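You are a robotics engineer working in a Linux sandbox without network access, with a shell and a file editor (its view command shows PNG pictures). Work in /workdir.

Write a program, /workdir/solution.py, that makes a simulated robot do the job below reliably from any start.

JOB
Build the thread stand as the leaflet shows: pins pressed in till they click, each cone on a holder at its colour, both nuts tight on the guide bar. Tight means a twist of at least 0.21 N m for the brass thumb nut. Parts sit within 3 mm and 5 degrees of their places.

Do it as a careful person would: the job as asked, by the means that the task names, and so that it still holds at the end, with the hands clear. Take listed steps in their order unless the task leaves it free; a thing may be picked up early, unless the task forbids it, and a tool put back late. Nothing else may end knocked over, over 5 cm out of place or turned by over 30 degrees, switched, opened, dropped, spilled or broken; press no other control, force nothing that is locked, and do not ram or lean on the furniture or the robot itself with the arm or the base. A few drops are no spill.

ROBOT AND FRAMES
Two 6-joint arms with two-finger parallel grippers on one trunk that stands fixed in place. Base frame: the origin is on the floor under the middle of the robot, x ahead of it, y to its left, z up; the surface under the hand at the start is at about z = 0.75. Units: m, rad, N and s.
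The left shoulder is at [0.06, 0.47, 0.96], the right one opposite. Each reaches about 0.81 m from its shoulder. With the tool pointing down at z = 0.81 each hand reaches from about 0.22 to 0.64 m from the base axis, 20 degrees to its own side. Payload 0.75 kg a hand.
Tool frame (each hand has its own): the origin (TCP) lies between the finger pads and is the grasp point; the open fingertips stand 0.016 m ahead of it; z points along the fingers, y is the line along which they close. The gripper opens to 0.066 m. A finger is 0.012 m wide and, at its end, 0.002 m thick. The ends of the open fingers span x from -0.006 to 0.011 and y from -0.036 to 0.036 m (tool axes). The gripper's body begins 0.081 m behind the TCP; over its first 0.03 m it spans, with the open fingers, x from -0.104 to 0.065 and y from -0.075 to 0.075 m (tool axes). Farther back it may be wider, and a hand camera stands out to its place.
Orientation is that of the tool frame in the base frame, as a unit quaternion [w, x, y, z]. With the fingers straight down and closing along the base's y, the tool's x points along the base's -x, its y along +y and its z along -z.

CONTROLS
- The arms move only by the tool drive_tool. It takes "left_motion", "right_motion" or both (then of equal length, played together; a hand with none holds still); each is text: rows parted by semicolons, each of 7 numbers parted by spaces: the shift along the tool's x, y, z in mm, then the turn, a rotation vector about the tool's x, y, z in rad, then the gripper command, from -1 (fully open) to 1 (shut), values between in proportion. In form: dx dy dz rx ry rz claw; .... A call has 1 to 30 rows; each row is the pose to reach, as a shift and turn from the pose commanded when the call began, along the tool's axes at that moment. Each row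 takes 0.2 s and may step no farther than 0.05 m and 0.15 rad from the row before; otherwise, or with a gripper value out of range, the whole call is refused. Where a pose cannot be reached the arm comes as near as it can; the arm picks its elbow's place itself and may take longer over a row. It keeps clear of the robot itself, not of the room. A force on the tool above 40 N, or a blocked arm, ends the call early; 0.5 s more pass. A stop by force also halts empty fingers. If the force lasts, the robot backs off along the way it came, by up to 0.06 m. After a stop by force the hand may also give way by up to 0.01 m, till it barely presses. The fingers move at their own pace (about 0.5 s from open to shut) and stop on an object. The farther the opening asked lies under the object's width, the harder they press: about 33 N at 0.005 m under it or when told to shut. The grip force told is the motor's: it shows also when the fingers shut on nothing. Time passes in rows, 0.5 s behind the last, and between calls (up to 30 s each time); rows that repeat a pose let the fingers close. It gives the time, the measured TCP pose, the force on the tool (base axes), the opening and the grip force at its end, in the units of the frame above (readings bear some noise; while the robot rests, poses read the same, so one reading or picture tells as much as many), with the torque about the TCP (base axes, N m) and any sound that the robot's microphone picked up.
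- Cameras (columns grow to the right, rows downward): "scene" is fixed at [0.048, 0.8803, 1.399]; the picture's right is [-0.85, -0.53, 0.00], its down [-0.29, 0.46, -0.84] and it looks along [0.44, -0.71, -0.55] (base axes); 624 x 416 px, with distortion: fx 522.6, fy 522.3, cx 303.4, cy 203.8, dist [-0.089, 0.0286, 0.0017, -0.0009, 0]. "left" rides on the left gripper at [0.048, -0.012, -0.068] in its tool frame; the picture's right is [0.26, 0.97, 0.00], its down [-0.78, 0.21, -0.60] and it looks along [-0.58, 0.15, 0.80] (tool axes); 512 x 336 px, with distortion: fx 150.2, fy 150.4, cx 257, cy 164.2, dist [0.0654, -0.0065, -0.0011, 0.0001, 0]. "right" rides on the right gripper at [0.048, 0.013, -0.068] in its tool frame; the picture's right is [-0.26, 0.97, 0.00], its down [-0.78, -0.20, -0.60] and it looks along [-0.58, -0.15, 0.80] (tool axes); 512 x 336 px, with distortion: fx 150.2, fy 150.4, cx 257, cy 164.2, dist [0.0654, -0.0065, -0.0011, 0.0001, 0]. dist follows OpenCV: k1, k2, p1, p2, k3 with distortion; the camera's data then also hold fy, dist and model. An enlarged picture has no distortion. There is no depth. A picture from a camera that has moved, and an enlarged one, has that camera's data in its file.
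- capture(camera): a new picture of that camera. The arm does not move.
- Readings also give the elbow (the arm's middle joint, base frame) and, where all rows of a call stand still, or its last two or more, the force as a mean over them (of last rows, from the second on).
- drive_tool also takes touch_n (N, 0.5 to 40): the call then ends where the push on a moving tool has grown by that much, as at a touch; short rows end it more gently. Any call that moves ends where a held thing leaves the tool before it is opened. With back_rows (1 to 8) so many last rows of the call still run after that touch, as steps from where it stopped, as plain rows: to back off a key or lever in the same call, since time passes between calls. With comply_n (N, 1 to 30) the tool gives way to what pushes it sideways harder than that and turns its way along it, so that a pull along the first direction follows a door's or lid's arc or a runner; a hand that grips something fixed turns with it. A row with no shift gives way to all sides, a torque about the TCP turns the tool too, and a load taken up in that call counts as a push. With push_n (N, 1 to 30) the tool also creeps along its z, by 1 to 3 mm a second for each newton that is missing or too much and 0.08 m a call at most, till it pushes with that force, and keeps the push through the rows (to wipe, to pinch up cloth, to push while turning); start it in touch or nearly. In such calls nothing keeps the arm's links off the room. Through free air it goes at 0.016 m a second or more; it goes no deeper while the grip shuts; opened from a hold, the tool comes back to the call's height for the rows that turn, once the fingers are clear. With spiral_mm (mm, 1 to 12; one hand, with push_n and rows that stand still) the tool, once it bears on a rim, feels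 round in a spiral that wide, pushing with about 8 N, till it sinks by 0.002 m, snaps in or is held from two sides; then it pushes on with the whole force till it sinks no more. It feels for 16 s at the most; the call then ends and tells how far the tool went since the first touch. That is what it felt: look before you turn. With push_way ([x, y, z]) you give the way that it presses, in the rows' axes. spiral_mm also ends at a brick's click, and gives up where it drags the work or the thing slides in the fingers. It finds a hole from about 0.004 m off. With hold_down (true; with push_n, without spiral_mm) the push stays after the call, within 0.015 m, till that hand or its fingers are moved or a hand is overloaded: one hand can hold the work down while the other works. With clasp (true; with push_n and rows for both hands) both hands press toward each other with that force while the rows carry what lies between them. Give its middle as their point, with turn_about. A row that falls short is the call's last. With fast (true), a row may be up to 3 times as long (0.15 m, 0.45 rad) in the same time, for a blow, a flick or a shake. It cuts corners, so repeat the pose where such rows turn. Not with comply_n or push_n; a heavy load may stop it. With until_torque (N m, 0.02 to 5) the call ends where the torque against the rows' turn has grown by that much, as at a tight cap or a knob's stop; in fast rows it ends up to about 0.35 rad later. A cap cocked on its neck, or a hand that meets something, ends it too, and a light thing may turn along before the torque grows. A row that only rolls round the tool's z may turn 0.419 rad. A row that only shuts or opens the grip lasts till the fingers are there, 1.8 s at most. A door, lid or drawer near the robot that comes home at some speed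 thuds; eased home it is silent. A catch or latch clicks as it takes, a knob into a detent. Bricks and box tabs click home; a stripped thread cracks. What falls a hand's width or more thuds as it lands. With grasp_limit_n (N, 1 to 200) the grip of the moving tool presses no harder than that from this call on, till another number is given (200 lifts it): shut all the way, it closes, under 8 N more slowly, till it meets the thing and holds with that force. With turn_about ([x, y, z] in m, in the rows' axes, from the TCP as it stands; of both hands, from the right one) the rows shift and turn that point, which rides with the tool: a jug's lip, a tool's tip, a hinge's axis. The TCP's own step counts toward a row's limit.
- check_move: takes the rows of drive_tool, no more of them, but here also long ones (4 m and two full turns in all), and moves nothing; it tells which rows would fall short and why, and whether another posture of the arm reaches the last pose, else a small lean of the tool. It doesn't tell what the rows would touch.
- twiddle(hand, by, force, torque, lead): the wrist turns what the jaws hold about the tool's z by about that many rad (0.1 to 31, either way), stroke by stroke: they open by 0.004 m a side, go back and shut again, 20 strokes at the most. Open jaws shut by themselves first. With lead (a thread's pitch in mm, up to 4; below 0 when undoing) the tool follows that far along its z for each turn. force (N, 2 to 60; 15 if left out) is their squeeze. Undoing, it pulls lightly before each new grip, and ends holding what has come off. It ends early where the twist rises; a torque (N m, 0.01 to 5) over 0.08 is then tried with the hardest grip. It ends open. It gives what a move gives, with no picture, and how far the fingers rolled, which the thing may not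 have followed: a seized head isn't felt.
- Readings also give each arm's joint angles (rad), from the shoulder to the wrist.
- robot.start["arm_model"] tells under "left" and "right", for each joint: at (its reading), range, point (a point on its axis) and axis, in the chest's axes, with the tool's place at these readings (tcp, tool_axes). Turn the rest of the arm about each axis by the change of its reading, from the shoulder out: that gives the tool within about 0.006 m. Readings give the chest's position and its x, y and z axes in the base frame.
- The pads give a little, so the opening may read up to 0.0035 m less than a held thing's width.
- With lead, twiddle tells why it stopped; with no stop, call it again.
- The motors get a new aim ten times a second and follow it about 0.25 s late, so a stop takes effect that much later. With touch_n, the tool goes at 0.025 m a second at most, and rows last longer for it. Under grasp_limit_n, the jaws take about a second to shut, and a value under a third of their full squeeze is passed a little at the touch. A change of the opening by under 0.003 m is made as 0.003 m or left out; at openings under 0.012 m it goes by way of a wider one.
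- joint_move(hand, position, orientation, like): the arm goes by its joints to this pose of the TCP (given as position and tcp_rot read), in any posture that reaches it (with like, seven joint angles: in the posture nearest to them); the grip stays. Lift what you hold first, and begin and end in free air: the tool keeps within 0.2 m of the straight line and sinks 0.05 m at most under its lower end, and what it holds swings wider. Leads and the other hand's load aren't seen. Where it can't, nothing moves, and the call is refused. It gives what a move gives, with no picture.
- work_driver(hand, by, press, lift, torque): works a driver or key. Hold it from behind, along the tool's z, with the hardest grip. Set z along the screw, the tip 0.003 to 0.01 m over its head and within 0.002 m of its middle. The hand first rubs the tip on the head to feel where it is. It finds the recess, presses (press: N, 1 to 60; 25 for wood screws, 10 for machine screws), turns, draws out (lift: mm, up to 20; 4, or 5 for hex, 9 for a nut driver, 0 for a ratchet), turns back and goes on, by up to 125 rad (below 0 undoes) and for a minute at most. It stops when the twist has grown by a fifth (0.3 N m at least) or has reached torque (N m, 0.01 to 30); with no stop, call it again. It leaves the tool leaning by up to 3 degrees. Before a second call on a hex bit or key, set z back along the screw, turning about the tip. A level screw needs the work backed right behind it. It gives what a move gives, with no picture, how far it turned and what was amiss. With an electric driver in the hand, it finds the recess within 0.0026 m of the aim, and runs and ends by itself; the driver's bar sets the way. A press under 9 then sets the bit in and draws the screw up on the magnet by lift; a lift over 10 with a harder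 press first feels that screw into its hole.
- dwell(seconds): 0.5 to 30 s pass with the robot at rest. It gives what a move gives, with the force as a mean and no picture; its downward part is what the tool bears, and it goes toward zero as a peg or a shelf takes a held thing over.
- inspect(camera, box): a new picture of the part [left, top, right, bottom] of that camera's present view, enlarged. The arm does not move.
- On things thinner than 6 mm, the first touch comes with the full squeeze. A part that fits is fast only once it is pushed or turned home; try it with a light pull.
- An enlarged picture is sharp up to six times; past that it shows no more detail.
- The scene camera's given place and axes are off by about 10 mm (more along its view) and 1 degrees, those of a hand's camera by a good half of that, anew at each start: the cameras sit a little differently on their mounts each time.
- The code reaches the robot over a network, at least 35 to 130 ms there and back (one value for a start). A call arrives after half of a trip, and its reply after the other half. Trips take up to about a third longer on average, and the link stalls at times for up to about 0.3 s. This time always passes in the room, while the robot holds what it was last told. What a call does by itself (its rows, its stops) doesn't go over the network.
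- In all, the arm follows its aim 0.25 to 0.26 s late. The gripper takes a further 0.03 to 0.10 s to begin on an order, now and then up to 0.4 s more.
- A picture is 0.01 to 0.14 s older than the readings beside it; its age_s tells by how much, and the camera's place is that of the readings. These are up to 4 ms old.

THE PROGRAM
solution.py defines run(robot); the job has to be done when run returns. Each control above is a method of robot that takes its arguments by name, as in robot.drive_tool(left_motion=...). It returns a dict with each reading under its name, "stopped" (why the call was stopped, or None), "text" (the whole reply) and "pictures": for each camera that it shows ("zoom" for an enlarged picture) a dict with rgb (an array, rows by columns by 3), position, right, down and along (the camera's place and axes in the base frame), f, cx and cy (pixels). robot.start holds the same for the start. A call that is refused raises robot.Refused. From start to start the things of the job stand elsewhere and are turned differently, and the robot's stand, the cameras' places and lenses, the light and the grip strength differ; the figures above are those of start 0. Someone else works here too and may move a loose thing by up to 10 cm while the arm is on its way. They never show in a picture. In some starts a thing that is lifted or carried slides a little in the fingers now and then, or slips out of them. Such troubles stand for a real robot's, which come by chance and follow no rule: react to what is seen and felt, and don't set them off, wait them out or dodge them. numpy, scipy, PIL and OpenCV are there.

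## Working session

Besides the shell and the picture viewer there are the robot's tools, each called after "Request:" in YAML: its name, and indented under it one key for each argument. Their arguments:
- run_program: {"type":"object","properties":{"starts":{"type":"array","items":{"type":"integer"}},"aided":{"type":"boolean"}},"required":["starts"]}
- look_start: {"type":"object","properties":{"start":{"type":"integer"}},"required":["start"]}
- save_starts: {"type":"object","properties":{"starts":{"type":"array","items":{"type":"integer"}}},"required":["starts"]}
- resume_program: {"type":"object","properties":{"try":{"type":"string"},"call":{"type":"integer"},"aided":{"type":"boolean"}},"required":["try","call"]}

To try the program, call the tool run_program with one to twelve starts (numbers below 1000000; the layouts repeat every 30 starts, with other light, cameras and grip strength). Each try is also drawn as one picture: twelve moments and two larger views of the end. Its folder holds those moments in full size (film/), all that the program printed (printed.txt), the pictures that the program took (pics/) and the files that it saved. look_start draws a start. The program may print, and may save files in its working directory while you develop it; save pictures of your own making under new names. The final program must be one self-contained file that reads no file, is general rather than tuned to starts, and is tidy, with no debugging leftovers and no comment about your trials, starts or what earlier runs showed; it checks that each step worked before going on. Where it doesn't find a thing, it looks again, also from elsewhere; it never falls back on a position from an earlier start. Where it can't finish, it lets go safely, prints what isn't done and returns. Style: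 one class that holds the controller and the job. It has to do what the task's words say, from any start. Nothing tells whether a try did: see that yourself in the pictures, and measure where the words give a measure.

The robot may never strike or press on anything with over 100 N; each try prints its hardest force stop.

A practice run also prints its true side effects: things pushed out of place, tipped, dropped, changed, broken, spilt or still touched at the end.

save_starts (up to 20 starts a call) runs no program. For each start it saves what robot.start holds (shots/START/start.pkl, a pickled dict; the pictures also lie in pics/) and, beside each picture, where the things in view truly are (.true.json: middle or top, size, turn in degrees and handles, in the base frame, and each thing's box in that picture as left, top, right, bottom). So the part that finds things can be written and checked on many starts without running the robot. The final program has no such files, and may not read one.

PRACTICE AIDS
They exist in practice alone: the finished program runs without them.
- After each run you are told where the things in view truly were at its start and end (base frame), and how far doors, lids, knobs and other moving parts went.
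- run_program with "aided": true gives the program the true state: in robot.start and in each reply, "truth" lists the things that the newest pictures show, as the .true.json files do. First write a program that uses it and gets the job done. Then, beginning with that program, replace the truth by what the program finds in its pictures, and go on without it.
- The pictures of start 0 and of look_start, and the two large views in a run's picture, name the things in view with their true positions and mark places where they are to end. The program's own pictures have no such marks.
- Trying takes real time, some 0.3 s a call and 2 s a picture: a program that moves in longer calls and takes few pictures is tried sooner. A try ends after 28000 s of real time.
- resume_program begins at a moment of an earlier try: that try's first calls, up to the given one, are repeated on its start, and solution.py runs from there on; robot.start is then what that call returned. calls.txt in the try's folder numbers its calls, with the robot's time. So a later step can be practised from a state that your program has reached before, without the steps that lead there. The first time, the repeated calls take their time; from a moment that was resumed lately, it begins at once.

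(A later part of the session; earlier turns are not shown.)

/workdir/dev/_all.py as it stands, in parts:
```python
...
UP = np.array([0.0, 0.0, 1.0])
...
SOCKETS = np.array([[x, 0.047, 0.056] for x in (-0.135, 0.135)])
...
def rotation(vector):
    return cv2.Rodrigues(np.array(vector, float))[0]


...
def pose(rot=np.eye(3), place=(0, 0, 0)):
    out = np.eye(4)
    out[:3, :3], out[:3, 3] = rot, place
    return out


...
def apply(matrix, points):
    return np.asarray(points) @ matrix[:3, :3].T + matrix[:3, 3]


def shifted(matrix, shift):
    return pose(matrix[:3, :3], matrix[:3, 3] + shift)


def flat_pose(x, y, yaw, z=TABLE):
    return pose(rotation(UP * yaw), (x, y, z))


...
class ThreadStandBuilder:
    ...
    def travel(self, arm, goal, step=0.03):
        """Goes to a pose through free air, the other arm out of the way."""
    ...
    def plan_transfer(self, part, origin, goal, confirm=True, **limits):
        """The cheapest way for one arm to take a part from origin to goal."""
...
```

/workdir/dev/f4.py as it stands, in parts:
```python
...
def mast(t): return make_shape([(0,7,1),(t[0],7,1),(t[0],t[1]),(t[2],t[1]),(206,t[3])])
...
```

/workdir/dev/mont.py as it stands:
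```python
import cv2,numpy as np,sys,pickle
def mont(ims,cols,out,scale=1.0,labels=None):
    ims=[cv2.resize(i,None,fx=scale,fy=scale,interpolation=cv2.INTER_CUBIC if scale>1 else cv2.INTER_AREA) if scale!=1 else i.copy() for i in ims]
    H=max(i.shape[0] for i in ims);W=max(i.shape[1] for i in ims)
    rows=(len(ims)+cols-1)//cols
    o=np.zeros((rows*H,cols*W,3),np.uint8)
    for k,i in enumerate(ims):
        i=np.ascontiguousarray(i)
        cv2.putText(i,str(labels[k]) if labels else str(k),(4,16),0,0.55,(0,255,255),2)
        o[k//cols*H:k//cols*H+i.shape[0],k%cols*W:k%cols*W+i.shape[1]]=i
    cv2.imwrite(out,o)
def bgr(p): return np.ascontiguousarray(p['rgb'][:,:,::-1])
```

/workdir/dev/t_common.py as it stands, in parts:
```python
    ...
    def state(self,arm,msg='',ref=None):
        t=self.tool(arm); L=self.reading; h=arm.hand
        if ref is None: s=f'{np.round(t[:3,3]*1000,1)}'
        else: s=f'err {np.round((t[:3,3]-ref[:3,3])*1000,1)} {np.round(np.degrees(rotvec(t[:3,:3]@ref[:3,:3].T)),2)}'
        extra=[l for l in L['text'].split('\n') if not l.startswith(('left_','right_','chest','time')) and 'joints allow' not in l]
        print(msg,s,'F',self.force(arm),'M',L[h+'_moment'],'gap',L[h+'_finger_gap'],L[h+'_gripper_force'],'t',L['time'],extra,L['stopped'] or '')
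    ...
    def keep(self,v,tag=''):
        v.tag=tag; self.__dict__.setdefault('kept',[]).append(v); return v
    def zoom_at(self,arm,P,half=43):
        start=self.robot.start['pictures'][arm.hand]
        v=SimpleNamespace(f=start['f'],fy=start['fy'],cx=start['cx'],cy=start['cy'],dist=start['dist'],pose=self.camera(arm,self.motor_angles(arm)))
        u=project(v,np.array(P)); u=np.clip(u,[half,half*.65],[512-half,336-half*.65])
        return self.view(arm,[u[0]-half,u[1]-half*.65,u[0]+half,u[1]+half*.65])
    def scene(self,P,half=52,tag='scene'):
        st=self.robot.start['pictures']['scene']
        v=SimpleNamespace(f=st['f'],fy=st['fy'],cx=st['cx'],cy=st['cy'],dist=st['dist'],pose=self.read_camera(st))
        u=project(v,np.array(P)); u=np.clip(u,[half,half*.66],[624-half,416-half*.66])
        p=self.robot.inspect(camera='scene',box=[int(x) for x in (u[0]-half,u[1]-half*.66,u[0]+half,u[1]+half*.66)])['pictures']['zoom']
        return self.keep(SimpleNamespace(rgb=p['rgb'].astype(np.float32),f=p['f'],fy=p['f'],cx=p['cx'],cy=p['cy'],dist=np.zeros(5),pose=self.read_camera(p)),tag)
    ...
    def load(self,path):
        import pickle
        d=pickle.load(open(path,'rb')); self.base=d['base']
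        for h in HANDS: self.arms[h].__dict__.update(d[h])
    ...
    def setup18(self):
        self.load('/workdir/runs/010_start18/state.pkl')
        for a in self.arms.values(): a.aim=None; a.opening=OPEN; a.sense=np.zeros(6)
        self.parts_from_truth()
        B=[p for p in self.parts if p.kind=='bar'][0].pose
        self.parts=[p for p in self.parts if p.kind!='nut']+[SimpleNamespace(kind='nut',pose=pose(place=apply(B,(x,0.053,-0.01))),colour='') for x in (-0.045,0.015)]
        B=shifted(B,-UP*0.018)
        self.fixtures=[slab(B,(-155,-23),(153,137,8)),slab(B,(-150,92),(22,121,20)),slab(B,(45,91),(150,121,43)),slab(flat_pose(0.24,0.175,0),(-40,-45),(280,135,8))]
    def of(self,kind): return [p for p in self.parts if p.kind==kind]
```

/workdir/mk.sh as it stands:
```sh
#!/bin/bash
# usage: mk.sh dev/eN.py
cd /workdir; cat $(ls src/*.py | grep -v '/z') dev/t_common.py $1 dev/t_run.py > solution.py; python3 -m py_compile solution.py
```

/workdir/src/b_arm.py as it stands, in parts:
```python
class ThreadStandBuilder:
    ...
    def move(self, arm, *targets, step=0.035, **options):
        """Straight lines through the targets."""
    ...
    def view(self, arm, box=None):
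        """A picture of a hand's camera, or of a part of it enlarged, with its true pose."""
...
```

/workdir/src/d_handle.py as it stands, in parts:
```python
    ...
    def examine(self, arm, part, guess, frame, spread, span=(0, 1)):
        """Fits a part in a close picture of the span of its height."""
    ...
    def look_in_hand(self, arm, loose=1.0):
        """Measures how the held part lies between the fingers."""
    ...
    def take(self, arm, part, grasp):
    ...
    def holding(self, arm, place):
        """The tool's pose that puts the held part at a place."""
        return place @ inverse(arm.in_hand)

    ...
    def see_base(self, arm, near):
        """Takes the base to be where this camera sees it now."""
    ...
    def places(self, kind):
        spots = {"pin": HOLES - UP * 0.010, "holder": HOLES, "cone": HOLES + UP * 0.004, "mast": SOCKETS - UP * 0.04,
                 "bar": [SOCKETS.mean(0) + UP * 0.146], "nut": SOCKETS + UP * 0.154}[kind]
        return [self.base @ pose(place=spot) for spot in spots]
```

```bash
cd /workdir && cat src/d_handle.py src/e_base.py
```

```text
    # ---------------------------------------------------------------- looking at parts

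    def lens(self, arm):
        """A hand's camera as it stands now, without taking a picture."""
        picture, angles = self.robot.start["pictures"][arm.hand], self.motor_angles(arm)
        return SimpleNamespace(rgb=picture["rgb"], f=picture["f"], fy=picture["fy"], cx=picture["cx"],
                               cy=picture["cy"], dist=np.array(picture["dist"], float), gap=self.gap(arm),
                               pose=self.camera(arm, angles), tool=self.tool(arm))

    def zoom(self, arm, points, margin=0.006):
        """A picture enlarged as far as it can be to show the points."""
        lens = self.lens(arm)
        size = np.array(lens.rgb.shape[1::-1], float)
        border = lens.f * margin / np.linalg.norm(points - lens.pose[:3, 3], axis=1)[:, None]
        pixels = project(lens, points)
        low, high = np.clip((pixels - border).min(0), 0, size), np.clip((pixels + border).max(0), 0, size)
        half = size / 2 * max(((high - low) / size).max(), 1 / 6)
        if half[0] > 0.45 * size[0]:
            return self.view(arm)
        middle = np.clip((low + high) / 2, half, size - half)
        return self.view(arm, np.r_[middle - half, middle + half])

    def examine(self, arm, part, guess, frame, spread, span=(0, 1)):
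        """Fits a part in a close picture of the span of its height."""
        shape, balls = SHAPES[part.kind], self.balls([part])
        edge, _ = usable_edges(self.lens(arm), shape, guess, balls)
        level = apply(inverse(guess), edge[:, :3])[:, 2] / shape.height
        points = edge[(level > span[0] - 0.01) & (level < span[1] + 0.01), :3]
        if len(points) < 8:
            return SimpleNamespace(pose=guess, share=0.0, count=0.0, strain=0.0, doubt=np.array(spread))
        view = self.zoom(arm, points, 0.004 + 2 * max(spread[:3]))
        return fit_shape([view], shape, guess, frame, spread, balls)

    def look_in_hand(self, arm, loose=1.0):
        """Measures how the held part lies between the fingers."""
        part, tool = arm.held, self.tool(arm)
        spread = np.array([0.0015, 0.0007, 0.0015, 0.02, 0.03, 0.02]) * [loose, 1, loose, 1, loose, 1]
        if part.kind in ('holder', 'cone', 'nut'):
            spread[3:] *= 2
        fit = self.examine(arm, part, tool @ arm.in_hand, tool, spread, (0, 0.6) if part.kind == "mast" else (0, 1))
        if fit.share > 0.45:
            arm.in_hand = inverse(tool) @ fit.pose
        return fit

    # ---------------------------------------------------------------- taking and putting

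    def settle(self, arm, target, within=0.0006, tries=3):
        """Moves to a pose, and again until it is there."""
        for _ in range(tries):
            self.move(arm, target, step=0.015)
            if np.linalg.norm(self.tool(arm)[:2, 3] - target[:2, 3]) < within:
                break

    def take(self, arm, part, grasp):
        kind = KINDS[part.kind]
        top = moved_balls(part.pose, BALLS[part.kind])
        target = part.pose @ grasp
        over = max((top[:, 2] + top[:, 3]).max() + 0.04 - target[2, 3], 0.05)
        arm.opening = kind.opening
        self.travel(arm, self.raised(arm, target, target[2, 3] + over))
        frame = pose(place=part.pose[:3, 3])
        fit = self.examine(arm, part, part.pose, frame, (0.004, 0.004, 0.001, 0.01, 0.01, 0.02))
        if fit.share < 0.3:
            raise Setback("not there")
        part.pose = fit.pose
        target = part.pose @ grasp
        self.move(arm, shifted(target, UP * over * 0.6), target, step=0.02)
        self.settle(arm, target, 0.001, 2)
        before = self.tool(arm)
        self.grip(arm, 0)
        if abs(self.gap(arm) - kind.width + 0.0015) > 0.008:
            raise Setback("missed")
        arm.held, arm.in_hand = part, inverse(before) @ part.pose
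        arm.in_hand[1, 3] -= apply(arm.in_hand, (0, 0, grasp[2, 3]))[1]
        self.move(arm, shifted(self.tool(arm), UP * kind.rise), step=0.012)
        self.look_in_hand(arm)

    def holding(self, arm, place):
        """The tool's pose that puts the held part at a place."""
        return place @ inverse(arm.in_hand)

    def screens(self, arm, but=()):
        """The balls that hide things from a hand's camera."""
        balls = self.balls([arm.held, *but])
        if arm.held is not None:
            balls = np.vstack([balls, moved_balls(self.tool(arm) @ arm.in_hand, BALLS[arm.held.kind])])
        return balls

    def see_base(self, arm, near):
        """Takes the base to be where this camera sees it now."""
        view = self.view(arm)
        fit = fit_base(view, self.base, pose(place=near), (0.003, 0.003, 0.002, 0.012, 0.012, 0.02),
                       (10, 6, 4, 2, 2), self.screens(arm))
        print("   base", fit.count, round(fit.share, 2), np.round(to_twist(inverse(pose(place=near)) @ fit.pose @ inverse(self.base) @ pose(place=near)) * [1000, 1000, 1000, 57, 57, 57], 1))
        if fit.count > 40:
            self.base = fit.pose
        return fit

    def see_foot(self, arm, mouth):
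        """Measures the held part's foot and the base round a mouth in one close picture."""
        tool, shape = self.tool(arm), SHAPES[arm.held.kind]
        spot = apply(self.base, mouth)
        foot = tool @ arm.in_hand
        view = self.zoom(arm, np.array([spot, *apply(foot, [(0, 0, 0), (0, 0, 0.04)])]), 0.018)
        views = [self.view(arm), view] if arm.held.kind == "mast" else [view]
        fit = fit_shape(views, shape, foot, tool, (0.0015, 0.0007, 0.0015, 0.02, 0.03, 0.02), self.balls([arm.held]))
        if fit.share > 0.45:
            arm.in_hand = inverse(tool) @ fit.pose
        fit = fit_base(view, self.base, pose(place=spot), (0.001, 0.001, 0, 0, 0, 0.005), (8, 4, 3), self.screens(arm))
        print("   near", fit.count, round(fit.share, 2), np.round(1000 * (apply(fit.pose, mouth) - spot), 2))
        if fit.count > 5:
            self.base = fit.pose
        return view

    def enter(self, arm, mouth, turn, sink, pecks=25):
        """Starts the held part into an opening of the base."""
        local = pose(rotation(UP * turn), mouth)
        self.travel(arm, self.holding(arm, shifted(self.base @ local, UP * 0.014)))
        self.see_base(arm, apply(self.base, mouth))
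        self.see_foot(arm, mouth)
        self.move(arm, self.holding(arm, shifted(self.base @ local, UP * 0.008)))
        self.see_foot(arm, mouth)
        lead = np.zeros(3)
        for attempt in range(pecks):
            target = self.holding(arm, self.base @ local)
            aim = shifted(target, lead)
            here = self.tool(arm)
            heights = (0.005, 0.004, 0.003, 0.002, 0.001, 0, -0.001, -0.002, -0.003)
            self.follow(arm, [shifted(here, UP * (aim[2, 3] + 0.004 - here[2, 3]))] + [shifted(aim, UP * h) for h in heights], pushes=[0] * 8 + [1, 2])
            sunk = target[2, 3] - self.tool(arm)[2, 3]
            self.state(arm, "peck", target)
            view = self.see_foot(arm, mouth)
            foot, spot, eye = self.tool(arm) @ arm.in_hand, self.base @ local, view.pose[:3, 3]
            touch = eye + (foot[:3, 3] - eye) * (spot[2, 3] - eye[2]) / (foot[2, 3] - eye[2])
            miss = touch - spot[:3, 3]
            print("  PECK", attempt, "sunk", round(sunk * 1000, 1), "miss", np.round(miss * 1000, 2), np.round(np.degrees(rotvec(foot[:3, :3] @ spot[:3, :3].T)), 1), "lead", np.round(lead * 1000, 1))
            if sunk > sink:
                return
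            lead -= 0.5 * miss
        raise Setback("no entry")

    def enter_mast(self, arm, mouth, turn):
        """Dips one corner of the held mast into a socket, draws it to the walls, and rights the mast."""
        towards = np.sign(apply(inverse(self.base @ pose(place=mouth)), arm.points[1])) * [1, 1, 0]

        def leaning(degrees, short, z):
            rot = rotation(np.cross(UP, towards) * np.radians(degrees))
            foot = mouth + towards * (0.0073 - short / 1000) + UP * z / 1000 - rot @ (towards * 0.007)
            return self.holding(arm, self.base @ pose(rot @ rotation(UP * turn), foot))

        self.travel(arm, leaning(7, 8, 14))
        self.see_base(arm, apply(self.base, mouth))
        for attempt in range(6):
            self.see_foot(arm, mouth)
            self.move(arm, leaning(7, 10, 6))
            self.follow(arm, [leaning(7, 2.5 + 2 * z, z) for z in (3.5, 3, 2.5, 2)])
            self.see_foot(arm, mouth)
            self.state(arm, "ramp", leaning(7, 6.5, 2))
            drift = leaning(7, 6.5, 2)[:3, 3] - self.tool(arm)[:3, 3]
            path = [leaning(7, 2.5 + 2 * z, z) for z in np.arange(1, -2.6, -0.5)] + [leaning(7, -2.3, z) for z in (-3.5, -4.5, -5.5, -6)]
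            self.follow(arm, path)
            self.state(arm, "dipped", path[-1])
            sunk = leaning(7, 0, 0)[2, 3] - self.tool(arm)[2, 3]
            self.see_foot(arm, mouth)
            print("  DIP", attempt, round(sunk * 1000, 1))
            if sunk > 0.0012:
                path = [leaning(7 * (1 - t), -2 * (1 - t) + 0.3, -6 - 6 * t) for t in np.linspace(0.1, 1, 10)]
                self.follow(arm, path)
                self.state(arm, "righted", path[-1])
                sunk = leaning(0, 0, 0)[2, 3] - self.tool(arm)[2, 3]
                print("  RIGHTED", round(sunk * 1000, 1))
                if sunk > 0.007:
                    return
            self.move(arm, shifted(self.tool(arm), UP * 0.018))
        raise Setback("no entry")

    def enter_bar(self, arm, turn):
        """Pecks with the held bar until each of its holes is on a stud."""
        tips, on = SOCKETS + UP * 0.166, np.zeros(2, bool)

        def lying(ends):
            along = unit(ends[1] - ends[0])
            across = unit(np.cross(UP, along))
            rot = np.c_[along, across, np.cross(along, across)] @ rotation(UP * turn)
            return self.holding(arm, self.base @ pose(rot, ends.mean(0)))

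        self.travel(arm, lying(tips + UP * 0.015))
        self.see_base(arm, apply(self.base, tips.mean(0)))
        self.look_in_hand(arm)
        for attempt in range(60):
            spots = tips + self.random.normal(size=(2, 3)) * [1, 1, 0] * min(0.0002 * attempt, 0.0011) * ~on[:, None]
            spots[:, 0] = tips[:, 0] + (spots - tips)[:, 0].sum() / np.sqrt(2 - on.sum())
            path = [lying(spots + UP * np.where(on, -8, z)[:, None] / 1000) for z in (5, 5, 4, 3, 2, 1, -1, -3, -5)]
            self.follow(arm, [shifted(path[0], (self.tool(arm) - path[0])[:3, 3] * [1, 1, 0])] + path)
            self.look_in_hand(arm, 1.5)
            ends = apply(inverse(self.base) @ self.tool(arm) @ arm.in_hand @ pose(rotation(-UP * turn)), SOCKETS * [1, 0, 0])
            on = (ends - tips)[:, 2] < -0.0025
            print("  PECK", attempt, on, np.round(1000 * (spots - tips)[:, :2], 1).tolist(), np.round(1000 * (ends - tips), 1).tolist(), self.force(arm))
            if on.all():
                return
        raise Setback("no entry")

    def places(self, kind):
        spots = {"pin": HOLES - UP * 0.010, "holder": HOLES, "cone": HOLES + UP * 0.004, "mast": SOCKETS - UP * 0.04,
                 "bar": [SOCKETS.mean(0) + UP * 0.146], "nut": SOCKETS + UP * 0.154}[kind]
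        return [self.base @ pose(place=spot) for spot in spots]

    # ---------------------------------------------------------------- moving the base

    def socket_grasp(self, arm, socket, way):
        """The cheapest hold on a socket along a way of the base: its cost, and the tool's pose on the base."""
        kind = KINDS["socket"]
        heights, pitches = np.repeat(kind.holds, 4, 0).T
        grasps = np.array([pose(hand_rotation(k * np.pi / 2, np.radians(pitch)), socket + UP * heights[k] / 1000)
                           for k, pitch in enumerate(pitches)])
        balls = self.balls(["base"])
        cost = np.max([self.tool_costs(arm, place @ grasps, kind.opening, balls, kind.rise) for place in way], 0)
        cost += ((pitches - pitches[0]) / 26) ** 2
        return cost.min(), grasps[cost.argmin()]

    def drag_base(self, goal):
        """Draws the base over the table by both sockets."""
        arms, kind = list(self.arms.values()), KINDS["socket"]
        way = [blend(self.base, goal, t) for t in (0, 0.5, 1)]
        holds = min(([self.socket_grasp(arm, socket, way) for arm, socket in zip(arms, order)]
                     for order in (SOCKETS, SOCKETS[::-1])), key=lambda pair: pair[0][0] + pair[1][0])
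        print("holds", [(round(c, 1), np.round(np.degrees(tool_angles(self.base @ g)))) for c, g in holds])
        for arm, (_, grasp) in zip(arms, holds):
            arm.opening = kind.opening
            self.travel(arm, self.raised(arm, self.base @ grasp, TABLE + 0.12))
            self.see_base(arm, apply(self.base, grasp[:3, 3]))
            self.move(arm, shifted(self.base @ grasp, UP * 0.035), self.base @ grasp, step=0.02)
            self.grip(arm, 0)
            arm.parked = True
        way = self.line(self.base, goal, 0.012)
        self.play(arms, [self.lead(arm, [place @ grasp for place in way]) for arm, (_, grasp) in zip(arms, holds)])
        for arm, (_, grasp) in zip(arms, holds):
            self.state(arm, "dragged", goal @ grasp)
        self.base = goal
        for arm in arms:
            self.move(arm, self.tool(arm))
            self.grip(arm, kind.opening)
            self.move(arm, shifted(self.tool(arm), UP * 0.07))
            arm.parked = False
```

```bash
cd /workdir && cat dev/t_common.py dev/t_run.py dev/e14.py dev/e15.py dev/m4.py; cat dev/pr.sh dev/show.py
```

```text
    # ---- dev only
    def truth(self,name,src=None):
        out=[]
        for r in (self.robot.start,self.robot.capture(camera='scene'),self.robot.capture(camera='left'),self.robot.capture(camera='right'))[1:]:
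            for t in r['truth']:
                if name in t['name'] and not any(t['centre']==u['centre'] for u in out): out.append(t)
        return out
    def old_fit_base(self,view,cam,reaches=(20,12,6,3,2)):
        E=base_edges(); feat=view.rgb.min(2)
        dark=cv2.dilate(cv2.morphologyEx((view.rgb.max(2)<55).astype(np.uint8),cv2.MORPH_OPEN,np.ones((25,25),np.uint8)),np.ones((9,9),np.uint8))
        for r in reaches:
            px,n=edge_pixels(view,E,cam); q,st=find_steps(feat,px,n,r)
            ok=(st>8)&in_picture(view,px)&(sample(dark,q)==0)
            if ok.sum()<20: return cam,(E[ok,:3],q[ok],n[ok])
            x=least_squares(lambda x:((project(view,E[ok,:3],cam@from_twist(x))-q[ok])*n[ok]).sum(1),np.zeros(6),loss='cauchy',f_scale=r/5,x_scale=0.001).x
            cam=cam@from_twist(x)
        ok&=abs(((project(view,E[:,:3],cam)-q)*n).sum(1))<1
        return cam,(E[ok,:3],q[ok],n[ok])
    def calib(self,arm,poses):
        for k,P in enumerate(poses):
            self.move(arm,P); v=self.view(arm)
            c0=inverse(self.base)@v.pose
            tries=[c0@from_twist([0,0,0,a,b,c]) for a in (-.05,0,.05) for b in (-.05,0,.05) for c in (-.07,0,.07)] if k==0 else [c0]
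            cam,pts=max((self.old_fit_base(v,c) for c in tries),key=lambda r:len(r[1][0]))
            if len(pts[0])>100: arm.sightings.append((v,pts))
            b0=self.base
            def res(x):
                B=b0@flat_pose(*x[12:15],0)
                o=[((project(v,apply(B,P),self.camera(arm,v.angles,x[:6],x[6:12]))-q)*n).sum(1)*0.3 for v,(P,q,n) in arm.sightings]
                return np.concatenate(o+[x[:6]/[.02,.02,.02,.05,.05,.05],x[6:9]/0.005,x[9:12]/0.008,x[12:15]/[0.0005,0.0005,0.005]])
            r=least_squares(res,np.r_[arm.offsets,arm.mount,0,0,0],x_scale=0.001); x=r.x
            arm.offsets,arm.mount=x[:6],x[6:12]; self.base=b0@flat_pose(*x[12:15],0)
            print('calib',len(pts[0]),'rms',round(r.fun[:-15].std()/0.3,2),np.round(np.degrees(x[:6]),2),np.round(x[6:9]*1000,1),np.round(np.degrees(x[9:12]),2),np.round(self.base[:2,3],4),round(np.degrees(heading(self.base)),2))
    def look_pose(self,arm,target,yaw,pitch,back=0.1,z=0.95):
        R=hand_rotation(np.radians(yaw),np.radians(pitch)); d=np.array([np.cos(np.radians(yaw)),np.sin(np.radians(yaw)),0])
        p=np.array(target)-d*back; p[2]=z; return pose(R,p)
    def state(self,arm,msg='',ref=None):
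        t=self.tool(arm); L=self.reading; h=arm.hand
        if ref is None: s=f'{np.round(t[:3,3]*1000,1)}'
        else: s=f'err {np.round((t[:3,3]-ref[:3,3])*1000,1)} {np.round(np.degrees(rotvec(t[:3,:3]@ref[:3,:3].T)),2)}'
        extra=[l for l in L['text'].split('\n') if not l.startswith(('left_','right_','chest','time')) and 'joints allow' not in l]
        print(msg,s,'F',self.force(arm),'M',L[h+'_moment'],'gap',L[h+'_finger_gap'],L[h+'_gripper_force'],'t',L['time'],extra,L['stopped'] or '')
    def dump(self):
        import pickle
        pickle.dump({h:dict(offsets=a.offsets,mount=a.mount,aim=a.aim,opening=a.opening,sense=a.sense) for h,a in self.arms.items()}|{'base':self.base,'views':getattr(self,'kept',[])},open('state.pkl','wb'))
    def keep(self,v,tag=''):
        v.tag=tag; self.__dict__.setdefault('kept',[]).append(v); return v
    def zoom_at(self,arm,P,half=43):
        start=self.robot.start['pictures'][arm.hand]
        v=SimpleNamespace(f=start['f'],fy=start['fy'],cx=start['cx'],cy=start['cy'],dist=start['dist'],pose=self.camera(arm,self.motor_angles(arm)))
        u=project(v,np.array(P)); u=np.clip(u,[half,half*.65],[512-half,336-half*.65])
        return self.view(arm,[u[0]-half,u[1]-half*.65,u[0]+half,u[1]+half*.65])
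    def scene(self,P,half=52,tag='scene'):
        st=self.robot.start['pictures']['scene']
        v=SimpleNamespace(f=st['f'],fy=st['fy'],cx=st['cx'],cy=st['cy'],dist=st['dist'],pose=self.read_camera(st))
        u=project(v,np.array(P)); u=np.clip(u,[half,half*.66],[624-half,416-half*.66])
        p=self.robot.inspect(camera='scene',box=[int(x) for x in (u[0]-half,u[1]-half*.66,u[0]+half,u[1]+half*.66)])['pictures']['zoom']
        return self.keep(SimpleNamespace(rgb=p['rgb'].astype(np.float32),f=p['f'],fy=p['f'],cx=p['cx'],cy=p['cy'],dist=np.zeros(5),pose=self.read_camera(p)),tag)
    def push(self,arm,n=10,rows=5,way=-UP,**kw):
        w=self.tool(arm)[:3,:3].T@way
        r=self.call('drive_tool',**self.rows(arm,[np.zeros(6)]*rows),push_n=n,push_way=[float(x) for x in w],**kw); arm.aim=None
        return r
    def load(self,path):
        import pickle
        d=pickle.load(open(path,'rb')); self.base=d['base']
        for h in HANDS: self.arms[h].__dict__.update(d[h])
    def parts_from_truth(self):
        import json
        names={'pin':'pin','holder':'holder','thread cone':'cone','mast':'mast','guide bar':'bar','nut':'nut'}
        T=self.truth('')
        for t in T:
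            kind=[v for k,v in names.items() if k in t['name']]
            if not kind: continue
            k=kind[0]; P=flat_pose(*t['centre'][:2],np.radians(t['yaw']) if k in('mast','bar') else 0,t['centre'][2]-SHAPES[k].height/2)
            self.parts.append(SimpleNamespace(kind=k,pose=P,colour=t['name'].split()[0]))
    def side_view(self,arm,P,yaw,tag,half=43,pitch=80,dist=0.08):
        Rm=hand_rotation(np.radians(yaw),np.radians(pitch)); self.travel(arm,pose(Rm,np.array(P)-Rm@np.array([0.035,0,dist])))
        self.call('dwell',seconds=0.5); return self.keep(self.zoom_at(arm,P,half),tag)
    def setup18(self):
        self.load('/workdir/runs/010_start18/state.pkl')
        for a in self.arms.values(): a.aim=None; a.opening=OPEN; a.sense=np.zeros(6)
        self.parts_from_truth()
        B=[p for p in self.parts if p.kind=='bar'][0].pose
        self.parts=[p for p in self.parts if p.kind!='nut']+[SimpleNamespace(kind='nut',pose=pose(place=apply(B,(x,0.053,-0.01))),colour='') for x in (-0.045,0.015)]
        B=shifted(B,-UP*0.018)
        self.fixtures=[slab(B,(-155,-23),(153,137,8)),slab(B,(-150,92),(22,121,20)),slab(B,(45,91),(150,121,43)),slab(flat_pose(0.24,0.175,0),(-40,-45),(280,135,8))]
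    def of(self,kind): return [p for p in self.parts if p.kind==kind]

def _fmt(f):
    return f'{np.round(f.pose[:3,3]*1000,1)} ax {np.round(np.degrees(f.pose[:2,2]),1)} yaw {np.degrees(heading(f.pose)):.1f} sh {f.share:.2f} n {f.count:.0f} st {f.strain:.1f} d {np.round(f.doubt[:3]*1000,1)} {np.round(np.degrees(f.doubt[3:]),1)}'
_fit=fit_shape; S=None; VERBOSE=set(globals().get('VERBOSE',('move','grip','fit','travel')))
def fit_shape(views,shape,guess,frame,spread,balls=(),**kw):
    f=_fit(views,shape,guess,frame,spread,balls,**kw); kind=[k for k in SHAPES if SHAPES[k] is shape][0]
    v=views[-1]; n=len(S.__dict__.setdefault('kept',[]))
    cp=lambda v:SimpleNamespace(**{k:x for k,x in v.__dict__.items() if k not in('distances','fingers','rgb','classes')},rgb=v.rgb.astype(np.uint8)); c=cp(v); c.others=[cp(u) for u in views[:-1]]; c.fit=(kind,guess,frame,spread,np.array(balls,np.float32),f)
    S.keep(c,kind)
    if 'fit' in VERBOSE: print(f'   #{n} fit {kind}',_fmt(f),'moved',np.round((f.pose[:3,3]-guess[:3,3])*1000,1))
    return f
def _wrap(name,after):
    old=getattr(ThreadStandBuilder,name)
    def new(self,*a,**k):
        r=old(self,*a,**k)
        if name in VERBOSE: after(self,r,*a,**k)
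        return r
    setattr(ThreadStandBuilder,name,new)
_wrap('move',lambda s,r,arm,*T,**k: s.state(arm,'   move',T[-1]))
_wrap('travel',lambda s,r,arm,T,*a,**k: s.state(arm,f'  travel {arm.hand} {np.round(T[:3,3],3)} {np.round(np.degrees(tool_angles(T)))}',T))
_wrap('grip',lambda s,r,arm,*T,**k: s.state(arm,'   grip'))
def run(robot):
    global S
    import time,traceback; t0=time.time(); np.set_printoptions(suppress=True,linewidth=200)
    now=robot.start
    if 'RESUME' in globals():
        import pickle; robot.start=pickle.load(open(f'/workdir/shots/{RESUME}/start.pkl','rb'))
    S=s=ThreadStandBuilder(robot); s.reading=now
    try: main(s,s.arms['right'],s.arms['left'])
    except Exception: print(traceback.format_exc())
    s.dump(); print('wall',time.time()-t0,'cpu',time.process_time(),'sim',s.reading['time'])
VERBOSE=('travel','grip'); RESUME=18
def main(s,R,Lf):
    s.setup18(); s.load('/workdir/runs/024_start18/state.pkl'); Lf.parked=True
    masts=s.of('mast')
    for p,g in zip(masts,s.places('mast')): p.pose=g
    part=s.of('bar')[0]; goal=s.places('bar')[0]
    pl=s.plan_transfer(part,part.pose,goal); arm=pl.arm; print('BAR',pl.cost,pl.spin)
    s.take(arm,part,pl.grasp)
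    local=pose(rotation(UP*pl.spin),SOCKETS.mean(0)+UP*0.146)
    at=lambda z: s.holding(arm,shifted(s.base@local,UP*z))
    for k in range(3):
        s.enter_bar(arm,pl.spin)
        if k<2: s.move(arm,at(0.04),step=0.01)
    s.move(arm,at(-0.002),step=0.004); s.state(arm,'down',at(0)); s.look_in_hand(arm)
    s.move(arm,s.tool(arm)); part.pose=s.tool(arm)@arm.in_hand; s.grip(arm,0.036); arm.held=None
    s.move(arm,shifted(s.tool(arm),UP*0.05))
    print(s.examine(arm,part,part.pose,part.pose,(.001,.001,.002,.02,.02,.01)).pose[:3,3])
VERBOSE=('travel',); RESUME=18
def main(s,R,Lf):
    s.setup18(); s.load('/workdir/runs/027_start18/state.pkl'); Lf.parked=True
    for p,g in zip(s.of('mast'),s.places('mast')): p.pose=g
    s.of('bar')[0].pose=s.places('bar')[0]
    P=apply(s.places('mast')[0],(0,0,0.206))
    for yaw,pitch,up in ((-90,10,0.06),(-90,40,0.03),(-20,30,0.03)):
        Rm=hand_rotation(np.radians(yaw),np.radians(pitch)); s.travel(Lf,pose(Rm,P+UP*up-Rm@np.array([0,0,0.04])))
        s.see_base(Lf,P); s.keep(s.view(Lf),'wide'); s.keep(s.zoom_at(Lf,P),'zoom')
from off import *
from lay import *
L=layouts(); ims=[]
SH={'left':np.array([0.06,0.47]),'right':np.array([0.06,-0.47])}
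def spots(C,P):
    c,s=np.cos(C[:,2:]),np.sin(C[:,2:]); return np.stack([C[:,:1]+c*P[:,0]-s*P[:,1],C[:,1:2]+s*P[:,0]+c*P[:,1]],-1)
def strain(S,h,r,w): return (np.maximum(np.linalg.norm(S-SH[h],axis=-1)-r,0)/w)**2+(np.maximum(0.25-S[...,0],0)/0.02)**2
def costs(C):
    H,K=spots(C,HOLES),spots(C,SOCKETS); out=[]
    for S,r,w,pen in ((H,0.58,0.04,3),(K,0.57,0.03,3)):
        a,b=strain(S,'right',r,w),strain(S,'left',r,w)
        out.append(np.minimum(a,pen+(a+b).min(1,keepdims=True)+b).sum(1))
    a,b=strain(H,'left',0.57,0.04),strain(H,'right',0.57,0.04); out.append(2*np.minimum(a,1.5+b).sum(1))
    out.append(strain(K.mean(1),'right',0.53,0.03))
    a,b=strain(K,'right',0.49,0.02),strain(K,'left',0.49,0.02); out.append(np.minimum(a,1+b).sum(1))
    return np.array(out)
OUT=box_edge((0,0,0),PLATE,(9,5),margin=0)[:,:3]
for n,T in L.items():
    im=np.full((290,470,3),255,np.uint8)
    def px(p): return (int(235-(p[1])*330),int(290-(p[0]-0.0)*330))
    def poly(P,col,t=1): cv2.polylines(im,[np.array([px(p) for p in P])],True,col,t,cv2.LINE_AA)
    def rect(M,x0,x1,y0,y1,col,t=1): poly(apply(M,[[x0,y0,0],[x1,y0,0],[x1,y1,0],[x0,y1,0]]),col,t)
    H=[t for t in T if 'holder' in t['name']]; pins=[t for t in T if 'pin' in t['name']]; slabs=[]
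    b=[t for t in T if 'base' in t['name']][0]; b=np.r_[b['c'][:2],np.radians(b['yaw'])]
    p=pins[0]; M=flat_pose(*p['c'][:2],np.radians(p['yaw']))@flat_pose(0.131,-0.106,0,0); rect(M,-.155,.153,-.023,.137,(60,120,180)); slabs.append(slab(M,(-155,-23),(153,137,100)))
    for k,h in enumerate(H):
        if abs(h['yaw']+90)<12 and h['tilt']<1 and len(H)==4 and abs(h['z'][0]-0.758)<1e-3:
            M=flat_pose(*h['c'][:2],np.radians(h['yaw']+90))@flat_pose(-0.08*k,0,0,0); rect(M,-.04,.28,-.045,.135,(60,120,180)); slabs.append(slab(M,(-40,-45),(280,135,100))); break
    C=np.array(list(product(np.arange(0.26,0.47,0.01),np.arange(-0.15,0.2,0.01),b[2]+np.radians(np.arange(-float(sys.argv[1]),float(sys.argv[1])+1,7.5)))))
    O=spots(C,OUT); O=np.dstack([O,np.full(O.shape[:2],0.8)])
    room=slab_distance(slabs,O).min(1); c=costs(C)
    tot=c.sum(0)+(np.maximum(0.025-room,0)/0.008)**2+np.where((room<0.008)|(O[...,0].min(1)<0.19),np.inf,0)+2*(C[:,2]-b[2])**2+3*np.linalg.norm(C[:,:2]-b[:2],axis=1)
    i=tot.argmin()
    for q,col in ((b,(180,180,180)),(C[i],(0,0,0))):
        M=flat_pose(*q); rect(M,-.155,.155,-.067,.067,col,2)
        for s in SOCKETS: cv2.circle(im,px(apply(M,s)),4,col,-1)
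    K=spots(C[i:i+1],SOCKETS)[0]
    print(n,'stay %.0f'%costs(b[None]).sum(),'->',np.round(C[i,:2],2),'turn %d'%np.degrees(C[i,2]-b[2]),np.round(c[:,i],1),'room %.0f'%(room[i]*1000),'R',np.round(np.linalg.norm(K-SH['right'],axis=1),2),'L',np.round(np.linalg.norm(K-SH['left'],axis=1),2))
    ims.append(im[50:250,60:420])
mont(ims,6,"/workdir/v/a.png",0.7,[str(i) for i in range(30)])
#!/bin/bash
# compact printed.txt
sed -E 's/ M \[[^]]*\]//; s/ +/ /g; s/\[ /[/g; s/ \]/]/g; s/ \[\] *$//; s/ d \[.*\] moved/ mv/' $1/printed.txt | cut -c1-${2:-170}
import sys; sys.path.insert(0,'/workdir/dev')
from off import *
V=pickle.load(open(sys.argv[1]+'/state.pkl','rb'))['views']
idx=eval(sys.argv[2]) if len(sys.argv)>2 and sys.argv[2]!='all' else range(len(V))
ims=[]
for i in idx:
    v=V[i]; im=bgr(v)
    if hasattr(v,'fit') and len(sys.argv)<6: over(v,v.fit[0],v.fit[5].pose,im,balls=v.fit[4])
    ims.append(im)
mont(ims,int(sys.argv[3]) if len(sys.argv)>3 else 3,'/workdir/v/a.png',float(sys.argv[4]) if len(sys.argv)>4 else 1,[f'{i} {V[i].tag}' for i in idx])
print(len(V))
```

View /workdir/start0/pics/000_scene.png

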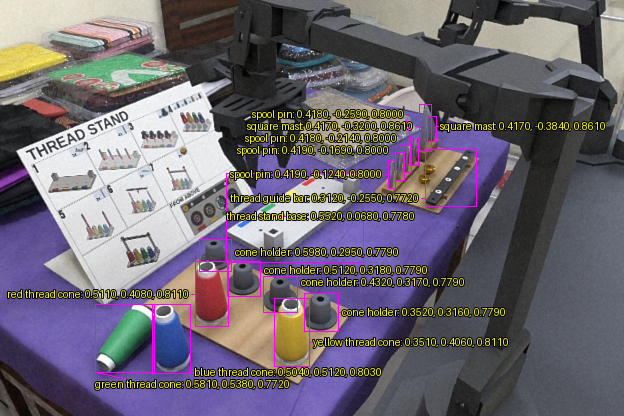

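```bash
cd /workdir && cat dev/off.py && cat > dev/e16.py <<'E'
VERBOSE=('travel','grip','fit','move'); RESUME=18
def main(s,R,Lf):
    s.setup18(); s.load('/workdir/runs/029_start18/state.pkl'); Lf.parked=True
    for p,g in zip(s.of('mast'),s.places('mast')): p.pose=g
    s.of('bar')[0].pose=s.places('bar')[0]
    print([np.round(g[:3,3],3) for g in s.places('nut')])
    k=int(np.argmin([g[1,3] for g in s.places('nut')]))
    part=s.of('nut')[0]; goal=s.places('nut')[k]; mast=s.of('mast')[k]
    pl=s.plan_transfer(part,part.pose,goal,holds=[(21,0)]); arm=pl.arm; print('NUT',pl.cost,pl.spin,arm.hand)
    s.take(arm,part,pl.grasp)
    tip=SOCKETS[k]+UP*0.166
    local=pose(rotation(UP*pl.spin),tip)
    at=lambda z: s.holding(arm,shifted(s.base@local,UP*z))
    s.travel(arm,at(0.03))
    s.see_base(arm,apply(s.base,tip)); s.look_in_hand(arm)
    s.keep(s.view(arm),'wide')
    s.keep(s.zoom_at(arm,apply(s.base,tip)),'tip')
    mast.pose=s.places('mast')[k]
    f=s.examine(arm,mast,mast.pose,pose(place=apply(s.base,tip)),(.002,.002,.001,.005,.005,.01),(0.9,1))
    s.move(arm,at(0.004)); s.keep(s.zoom_at(arm,apply(s.base,tip)),'4mm')
    s.scene(apply(s.base,tip),40)
E
./mk.sh dev/e16.py
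```

```text
import sys,pickle,glob,os
sys.path.insert(0,'/workdir/dev')
src=''.join(open(f).read() for f in sorted(glob.glob('/workdir/src/*.py')) if not os.path.basename(f).startswith('z'))
exec(compile(src,'/workdir/dev/_all.py','exec')); open('/workdir/dev/_all.py','w').write(src)
from mont import mont
class Fake:
    def __init__(s,n): s.start=pickle.load(open(f'/workdir/shots/{n}/start.pkl','rb'))
def builder(n): return ThreadStandBuilder(Fake(n))
def bgr(v): return np.ascontiguousarray(v.rgb.astype(np.uint8)[:,:,::-1])
def draw(v,uv,ok=None,scale=2,im=None,col=None):
    if im is None: im=cv2.resize(bgr(v),None,fx=scale,fy=scale,interpolation=cv2.INTER_CUBIC)
    for i,q in enumerate(np.reshape(uv,(-1,2))):
        if abs(q).max()<3000: cv2.circle(im,tuple(int(x) for x in ((q+.5)*scale-.5)*16),int(16*1.2),col or ((0,255,0) if ok is None or ok[i] else (0,0,255)),-1,cv2.LINE_AA,4)
    return im
np.set_printoptions(suppress=True,linewidth=170)
def over(v,kind,P,im=None,scale=1,col=(0,255,0),balls=()):
    if im is None: im=cv2.resize(bgr(v),None,fx=scale,fy=scale,interpolation=cv2.INTER_CUBIC)
    e,w=usable_edges(v,SHAPES[kind] if isinstance(kind,str) else kind,P,balls)
    for q in project(v,e[:,:3]): cv2.circle(im,tuple(int(x) for x in ((q+.5)*scale-.5)*16),10,col,-1,cv2.LINE_AA,4)
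    return im
def rep(f):
    return f'{np.round(f.pose[:3,3]*1000,1)} ax {np.round(np.degrees(f.pose[:2,2]),1)} yaw {np.degrees(heading(f.pose)):.1f} share {f.share:.2f} n {f.count:.0f} strain {f.strain:.1f} doubt {np.round(f.doubt[:3]*1000,2)} {np.round(np.degrees(f.doubt[3:]),2)}'
```

Request:
resume_program:
  try: "029_start18"
  call: 210
  aided: true

```text
start 18: the program ran to its end; ended at 252 s after 10 calls; force stops 0; side effects: none; picture: runs/030_start18/film.png
truly, at the start (base frame, m): thread stand base middle [0.391, -0.046, 0.778], turned -89.0 degrees; cone holder middle [0.24, 0.175, 0.779], turned -90.0 degrees; red thread cone middle [0.347, 0.267, 0.811], turned -46.0 degrees; cone holder middle [0.32, 0.175, 0.779], turned -90.0 degrees; yellow thread cone middle [0.24, 0.265, 0.811], turned -90.0 degrees; cone holder middle [0.4, 0.175, 0.779], turned -90.0 degrees; green thread cone middle [0.516, 0.321, 0.807], turned 74.0 degrees; cone holder middle [0.517, 0.168, 0.779], turned -2.0 degrees; blue thread cone middle [0.244, 0.367, 0.803], turned 16.0 degrees; square mast middle [0.323, -0.5, 0.861], turned -96.0 degrees; square mast middle [0.317, -0.563, 0.861], turned -96.0 degrees; thread guide bar middle [0.224, -0.425, 0.772], turned -96.0 degrees; spool pin middle [0.343, -0.305, 0.8], turned -96.0 degrees; spool pin middle [0.339, -0.349, 0.8], turned -96.0 degrees; spool pin middle [0.334, -0.394, 0.8], turned -96.0 degrees; spool pin middle [0.329, -0.439, 0.8], turned -96.0 degrees
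truly, at the end (base frame, m): thread stand base middle [0.269, -0.053, 0.778], turned -91.0 degrees; cone holder middle [0.24, 0.175, 0.779], turned -90.0 degrees; red thread cone middle [0.347, 0.267, 0.811], turned -46.0 degrees; cone holder middle [0.32, 0.175, 0.779], turned -90.0 degrees; yellow thread cone middle [0.24, 0.265, 0.811], turned -90.0 degrees; cone holder middle [0.4, 0.175, 0.779], turned -90.0 degrees; green thread cone middle [0.516, 0.321, 0.807], turned 74.0 degrees; cone holder middle [0.517, 0.168, 0.779], turned -2.0 degrees; blue thread cone middle [0.244, 0.367, 0.803], turned 16.0 degrees; square mast middle [0.318, 0.081, 0.869], turned 89.0 degrees; square mast middle [0.313, -0.189, 0.869], turned -1.0 degrees; thread guide bar middle [0.316, -0.054, 0.956], turned 89.0 degrees; spool pin middle [0.343, -0.305, 0.8], turned -96.0 degrees; spool pin middle [0.339, -0.349, 0.8], turned -96.0 degrees; spool pin middle [0.334, -0.394, 0.8], turned -96.0 degrees; spool pin middle [0.329, -0.439, 0.8], turned -96.0 degrees
[array([0.316, 0.082, 0.958]), array([ 0.312, -0.188,  0.959])]
NUT 1.4746242630489874 2.6179938779914944 right
  travel right [ 0.262 -0.098  1.013] [30. -0.  0.] err [-0.1 -0.6 -0. ] [-0.14  0.23  0.23] F [3.6 7.7 1.5] M [-0.11, 0.02, 0.02] gap 0.0462 0.1 t 247.9 [] 
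   #0 fit nut [273.5 -97.  942.3] ax [ 0.  -0.2] yaw 0.0 sh 0.32 n 60 st 2.9 d [0.2 0.1 0.3] [0.4 0.4 1.1] moved [11.3  1.1  0.3]
   move err [-0.6  0.2 -1.9] [-0.25  0.37  0.25] F [0.3 0.3 3.6] M [-0.15, 0.12, -0.03] gap 0.0462 0.1 t 249.8 [] 
   move err [ 0.6 -0.7 -1.2] [-0.21 -0.23 -0.22] F [3.9 5.7 0. ] M [-0.12, 0.11, 0.01] gap 0.0462 0.0 t 250.6 [] 
   grip [274.  -98.  962.9] F [4.2  6.64 0.41] M [-0.18, 0.11, -0.02] gap 0.0 25.2 t 252.1 [] 
Traceback (most recent call last):
  File "solution.py", line 1280, in run
    try: main(s,s.arms['right'],s.arms['left'])
         ~~~~^^^^^^^^^^^^^^^^^^^^^^^^^^^^^^^^^^
  File "solution.py", line 1240, in main
    s.take(arm,part,pl.grasp)
    ~~~~~~^^^^^^^^^^^^^^^^^^^
  File "solution.py", line 971, in take
    raise Setback("missed")
<run_path>.Setback: missed

wall 7.698859453201294 cpu 0.80055446 sim 252.1
```

```bash
cd /workdir && python3 - <<'E'
import re
p='dev/t_common.py'; t=open(p).read()
t=t.replace("B=[p for p in self.parts if p.kind=='bar'][0].pose\n","B=flat_pose(0.224,-0.425,np.radians(-96),0.768)\n")
open(p,'w').write(t)
E
./mk.sh dev/e16.py
```

```text
(no output)
```

Request:
resume_program:
  try: "029_start18"
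  call: 210
  aided: true

```text
start 18: the program ran to its end; ended at 265 s after 21 calls; force stops 0; side effects: ts nut0 is still touched; picture: runs/031_start18/film.png
truly, at the start (base frame, m): thread stand base middle [0.391, -0.046, 0.778], turned -89.0 degrees; cone holder middle [0.24, 0.175, 0.779], turned -90.0 degrees; red thread cone middle [0.347, 0.267, 0.811], turned -46.0 degrees; cone holder middle [0.32, 0.175, 0.779], turned -90.0 degrees; yellow thread cone middle [0.24, 0.265, 0.811], turned -90.0 degrees; cone holder middle [0.4, 0.175, 0.779], turned -90.0 degrees; green thread cone middle [0.516, 0.321, 0.807], turned 74.0 degrees; cone holder middle [0.517, 0.168, 0.779], turned -2.0 degrees; blue thread cone middle [0.244, 0.367, 0.803], turned 16.0 degrees; square mast middle [0.323, -0.5, 0.861], turned -96.0 degrees; square mast middle [0.317, -0.563, 0.861], turned -96.0 degrees; thread guide bar middle [0.224, -0.425, 0.772], turned -96.0 degrees; spool pin middle [0.343, -0.305, 0.8], turned -96.0 degrees; spool pin middle [0.339, -0.349, 0.8], turned -96.0 degrees; spool pin middle [0.334, -0.394, 0.8], turned -96.0 degrees; spool pin middle [0.329, -0.439, 0.8], turned -96.0 degrees
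truly, at the end (base frame, m): thread stand base middle [0.269, -0.053, 0.778], turned -91.0 degrees; cone holder middle [0.24, 0.175, 0.779], turned -90.0 degrees; red thread cone middle [0.347, 0.267, 0.811], turned -46.0 degrees; cone holder middle [0.32, 0.175, 0.779], turned -90.0 degrees; yellow thread cone middle [0.24, 0.265, 0.811], turned -90.0 degrees; cone holder middle [0.4, 0.175, 0.779], turned -90.0 degrees; green thread cone middle [0.516, 0.321, 0.807], turned 74.0 degrees; cone holder middle [0.517, 0.168, 0.779], turned -2.0 degrees; blue thread cone middle [0.244, 0.367, 0.803], turned 16.0 degrees; square mast middle [0.318, 0.081, 0.869], turned 89.0 degrees; square mast middle [0.313, -0.189, 0.869], turned -1.0 degrees; thread guide bar middle [0.316, -0.054, 0.956], turned 89.0 degrees; spool pin middle [0.343, -0.305, 0.8], turned -96.0 degrees; spool pin middle [0.339, -0.349, 0.8], turned -96.0 degrees; spool pin middle [0.334, -0.394, 0.8], turned -96.0 degrees; spool pin middle [0.329, -0.439, 0.8], turned -96.0 degrees
[array([0.316, 0.082, 0.958]), array([ 0.312, -0.188,  0.959])]
NUT 1.8356011568029325 3.141592653589793 right
  travel right [ 0.281 -0.386  0.829] [ 0. -0.  0.] err [-0.1 -0.8 -0.5] [ 0.09  0.45 -0.15] F [0.5 0.8 3. ] M [-0.03, 0.17, 0.0] gap 0.0462 0.1 t 251.3 [] 
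   #0 fit nut [ 283.2 -382.2  758.1] ax [-0.1  0.1] yaw 0.1 sh 0.93 n 173 st 1.0 d [0.1 0.1 0.1] [0.3 0.2 0.8] moved [1.8 3.6 0.1]
   move err [ 0.2 -0.4  0. ] [-0.24 -0.02  0.4 ] F [1.1 0.7 3.2] M [-0.06, 0.14, 0.01] gap 0.0462 0.0 t 252.8 [] 
   move err [-0.1  0.1 -0.1] [0.12 0.1  0.17] F [0.1 1.4 2.2] M [-0.06, 0.1, 0.06] gap 0.0462 0.0 t 253.6 [] 
   grip [ 283.6 -382.3  779. ] F [1.21 0.6  1.32] M [0.0, -0.11, 0.02] gap 0.0268 33.1 t 255.0 [] 
   move err [ 0.3 -0.5  0.1] [-0.23 -0.04 -0.22] F [-0.7 -0.9 -5.7] M [0.06, -0.18, -0.01] gap 0.0268 33.2 t 256.3 [] 
   #1 fit nut [ 283.2 -383.   788.4] ax [-0.2  0.2] yaw 3.0 sh 0.92 n 124 st 1.6 d [0.1 0.  0.1] [0.3 0.2 1.2] moved [-1.  -0.2  0.2]
  travel right [ 0.311 -0.187  1.021] [86. -0. -0.] err [-0.2 -1.3 -0.7] [-0.08 -0.12  0.31] F [0.6 0.6 2. ] M [-0.11, 0.07, 0.02] gap 0.0268 33.1 t 263.3 [] 
   base 127 0.9 [ 1.3 -0.7  0.5 -0.1 -0.  -0. ]
   #2 fit nut [ 309.9 -190.2  999.6] ax [-0.3  0.4] yaw 90.4 sh 0.89 n 118 st 2.2 d [0.1 0.  0.1] [0.3 0.2 1.2] moved [-1.5 -0.8 -0.5]
   #5 fit mast [ 312.8 -190.   765.6] ax [-0.6  0.4] yaw -90.7 sh 0.52 n 65 st 2.0 d [0.1 0.2 0.6] [0.2 0.1 0.4] moved [-0.7 -0.7  0.3]
   move err [-0.7 -1.   1.8] [-0.33 -0.04 -0.04] F [0.5 0.4 2. ] M [-0.13, 0.08, 0.02] gap 0.0268 32.9 t 264.5 [] 
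wall 25.234448194503784 cpu 1.885067829 sim 264.5
```

```bash
cd /workdir && python3 dev/show.py runs/031_start18 all 4 0.8; cat runs/031_start18/calls.txt | tail -5 | cut -c1-150
```

```text
8
227 263.6 s inspect
228 263.7 s inspect
229 264.5 s drive_tool
230 264.6 s inspect
231 264.6 s inspect
```

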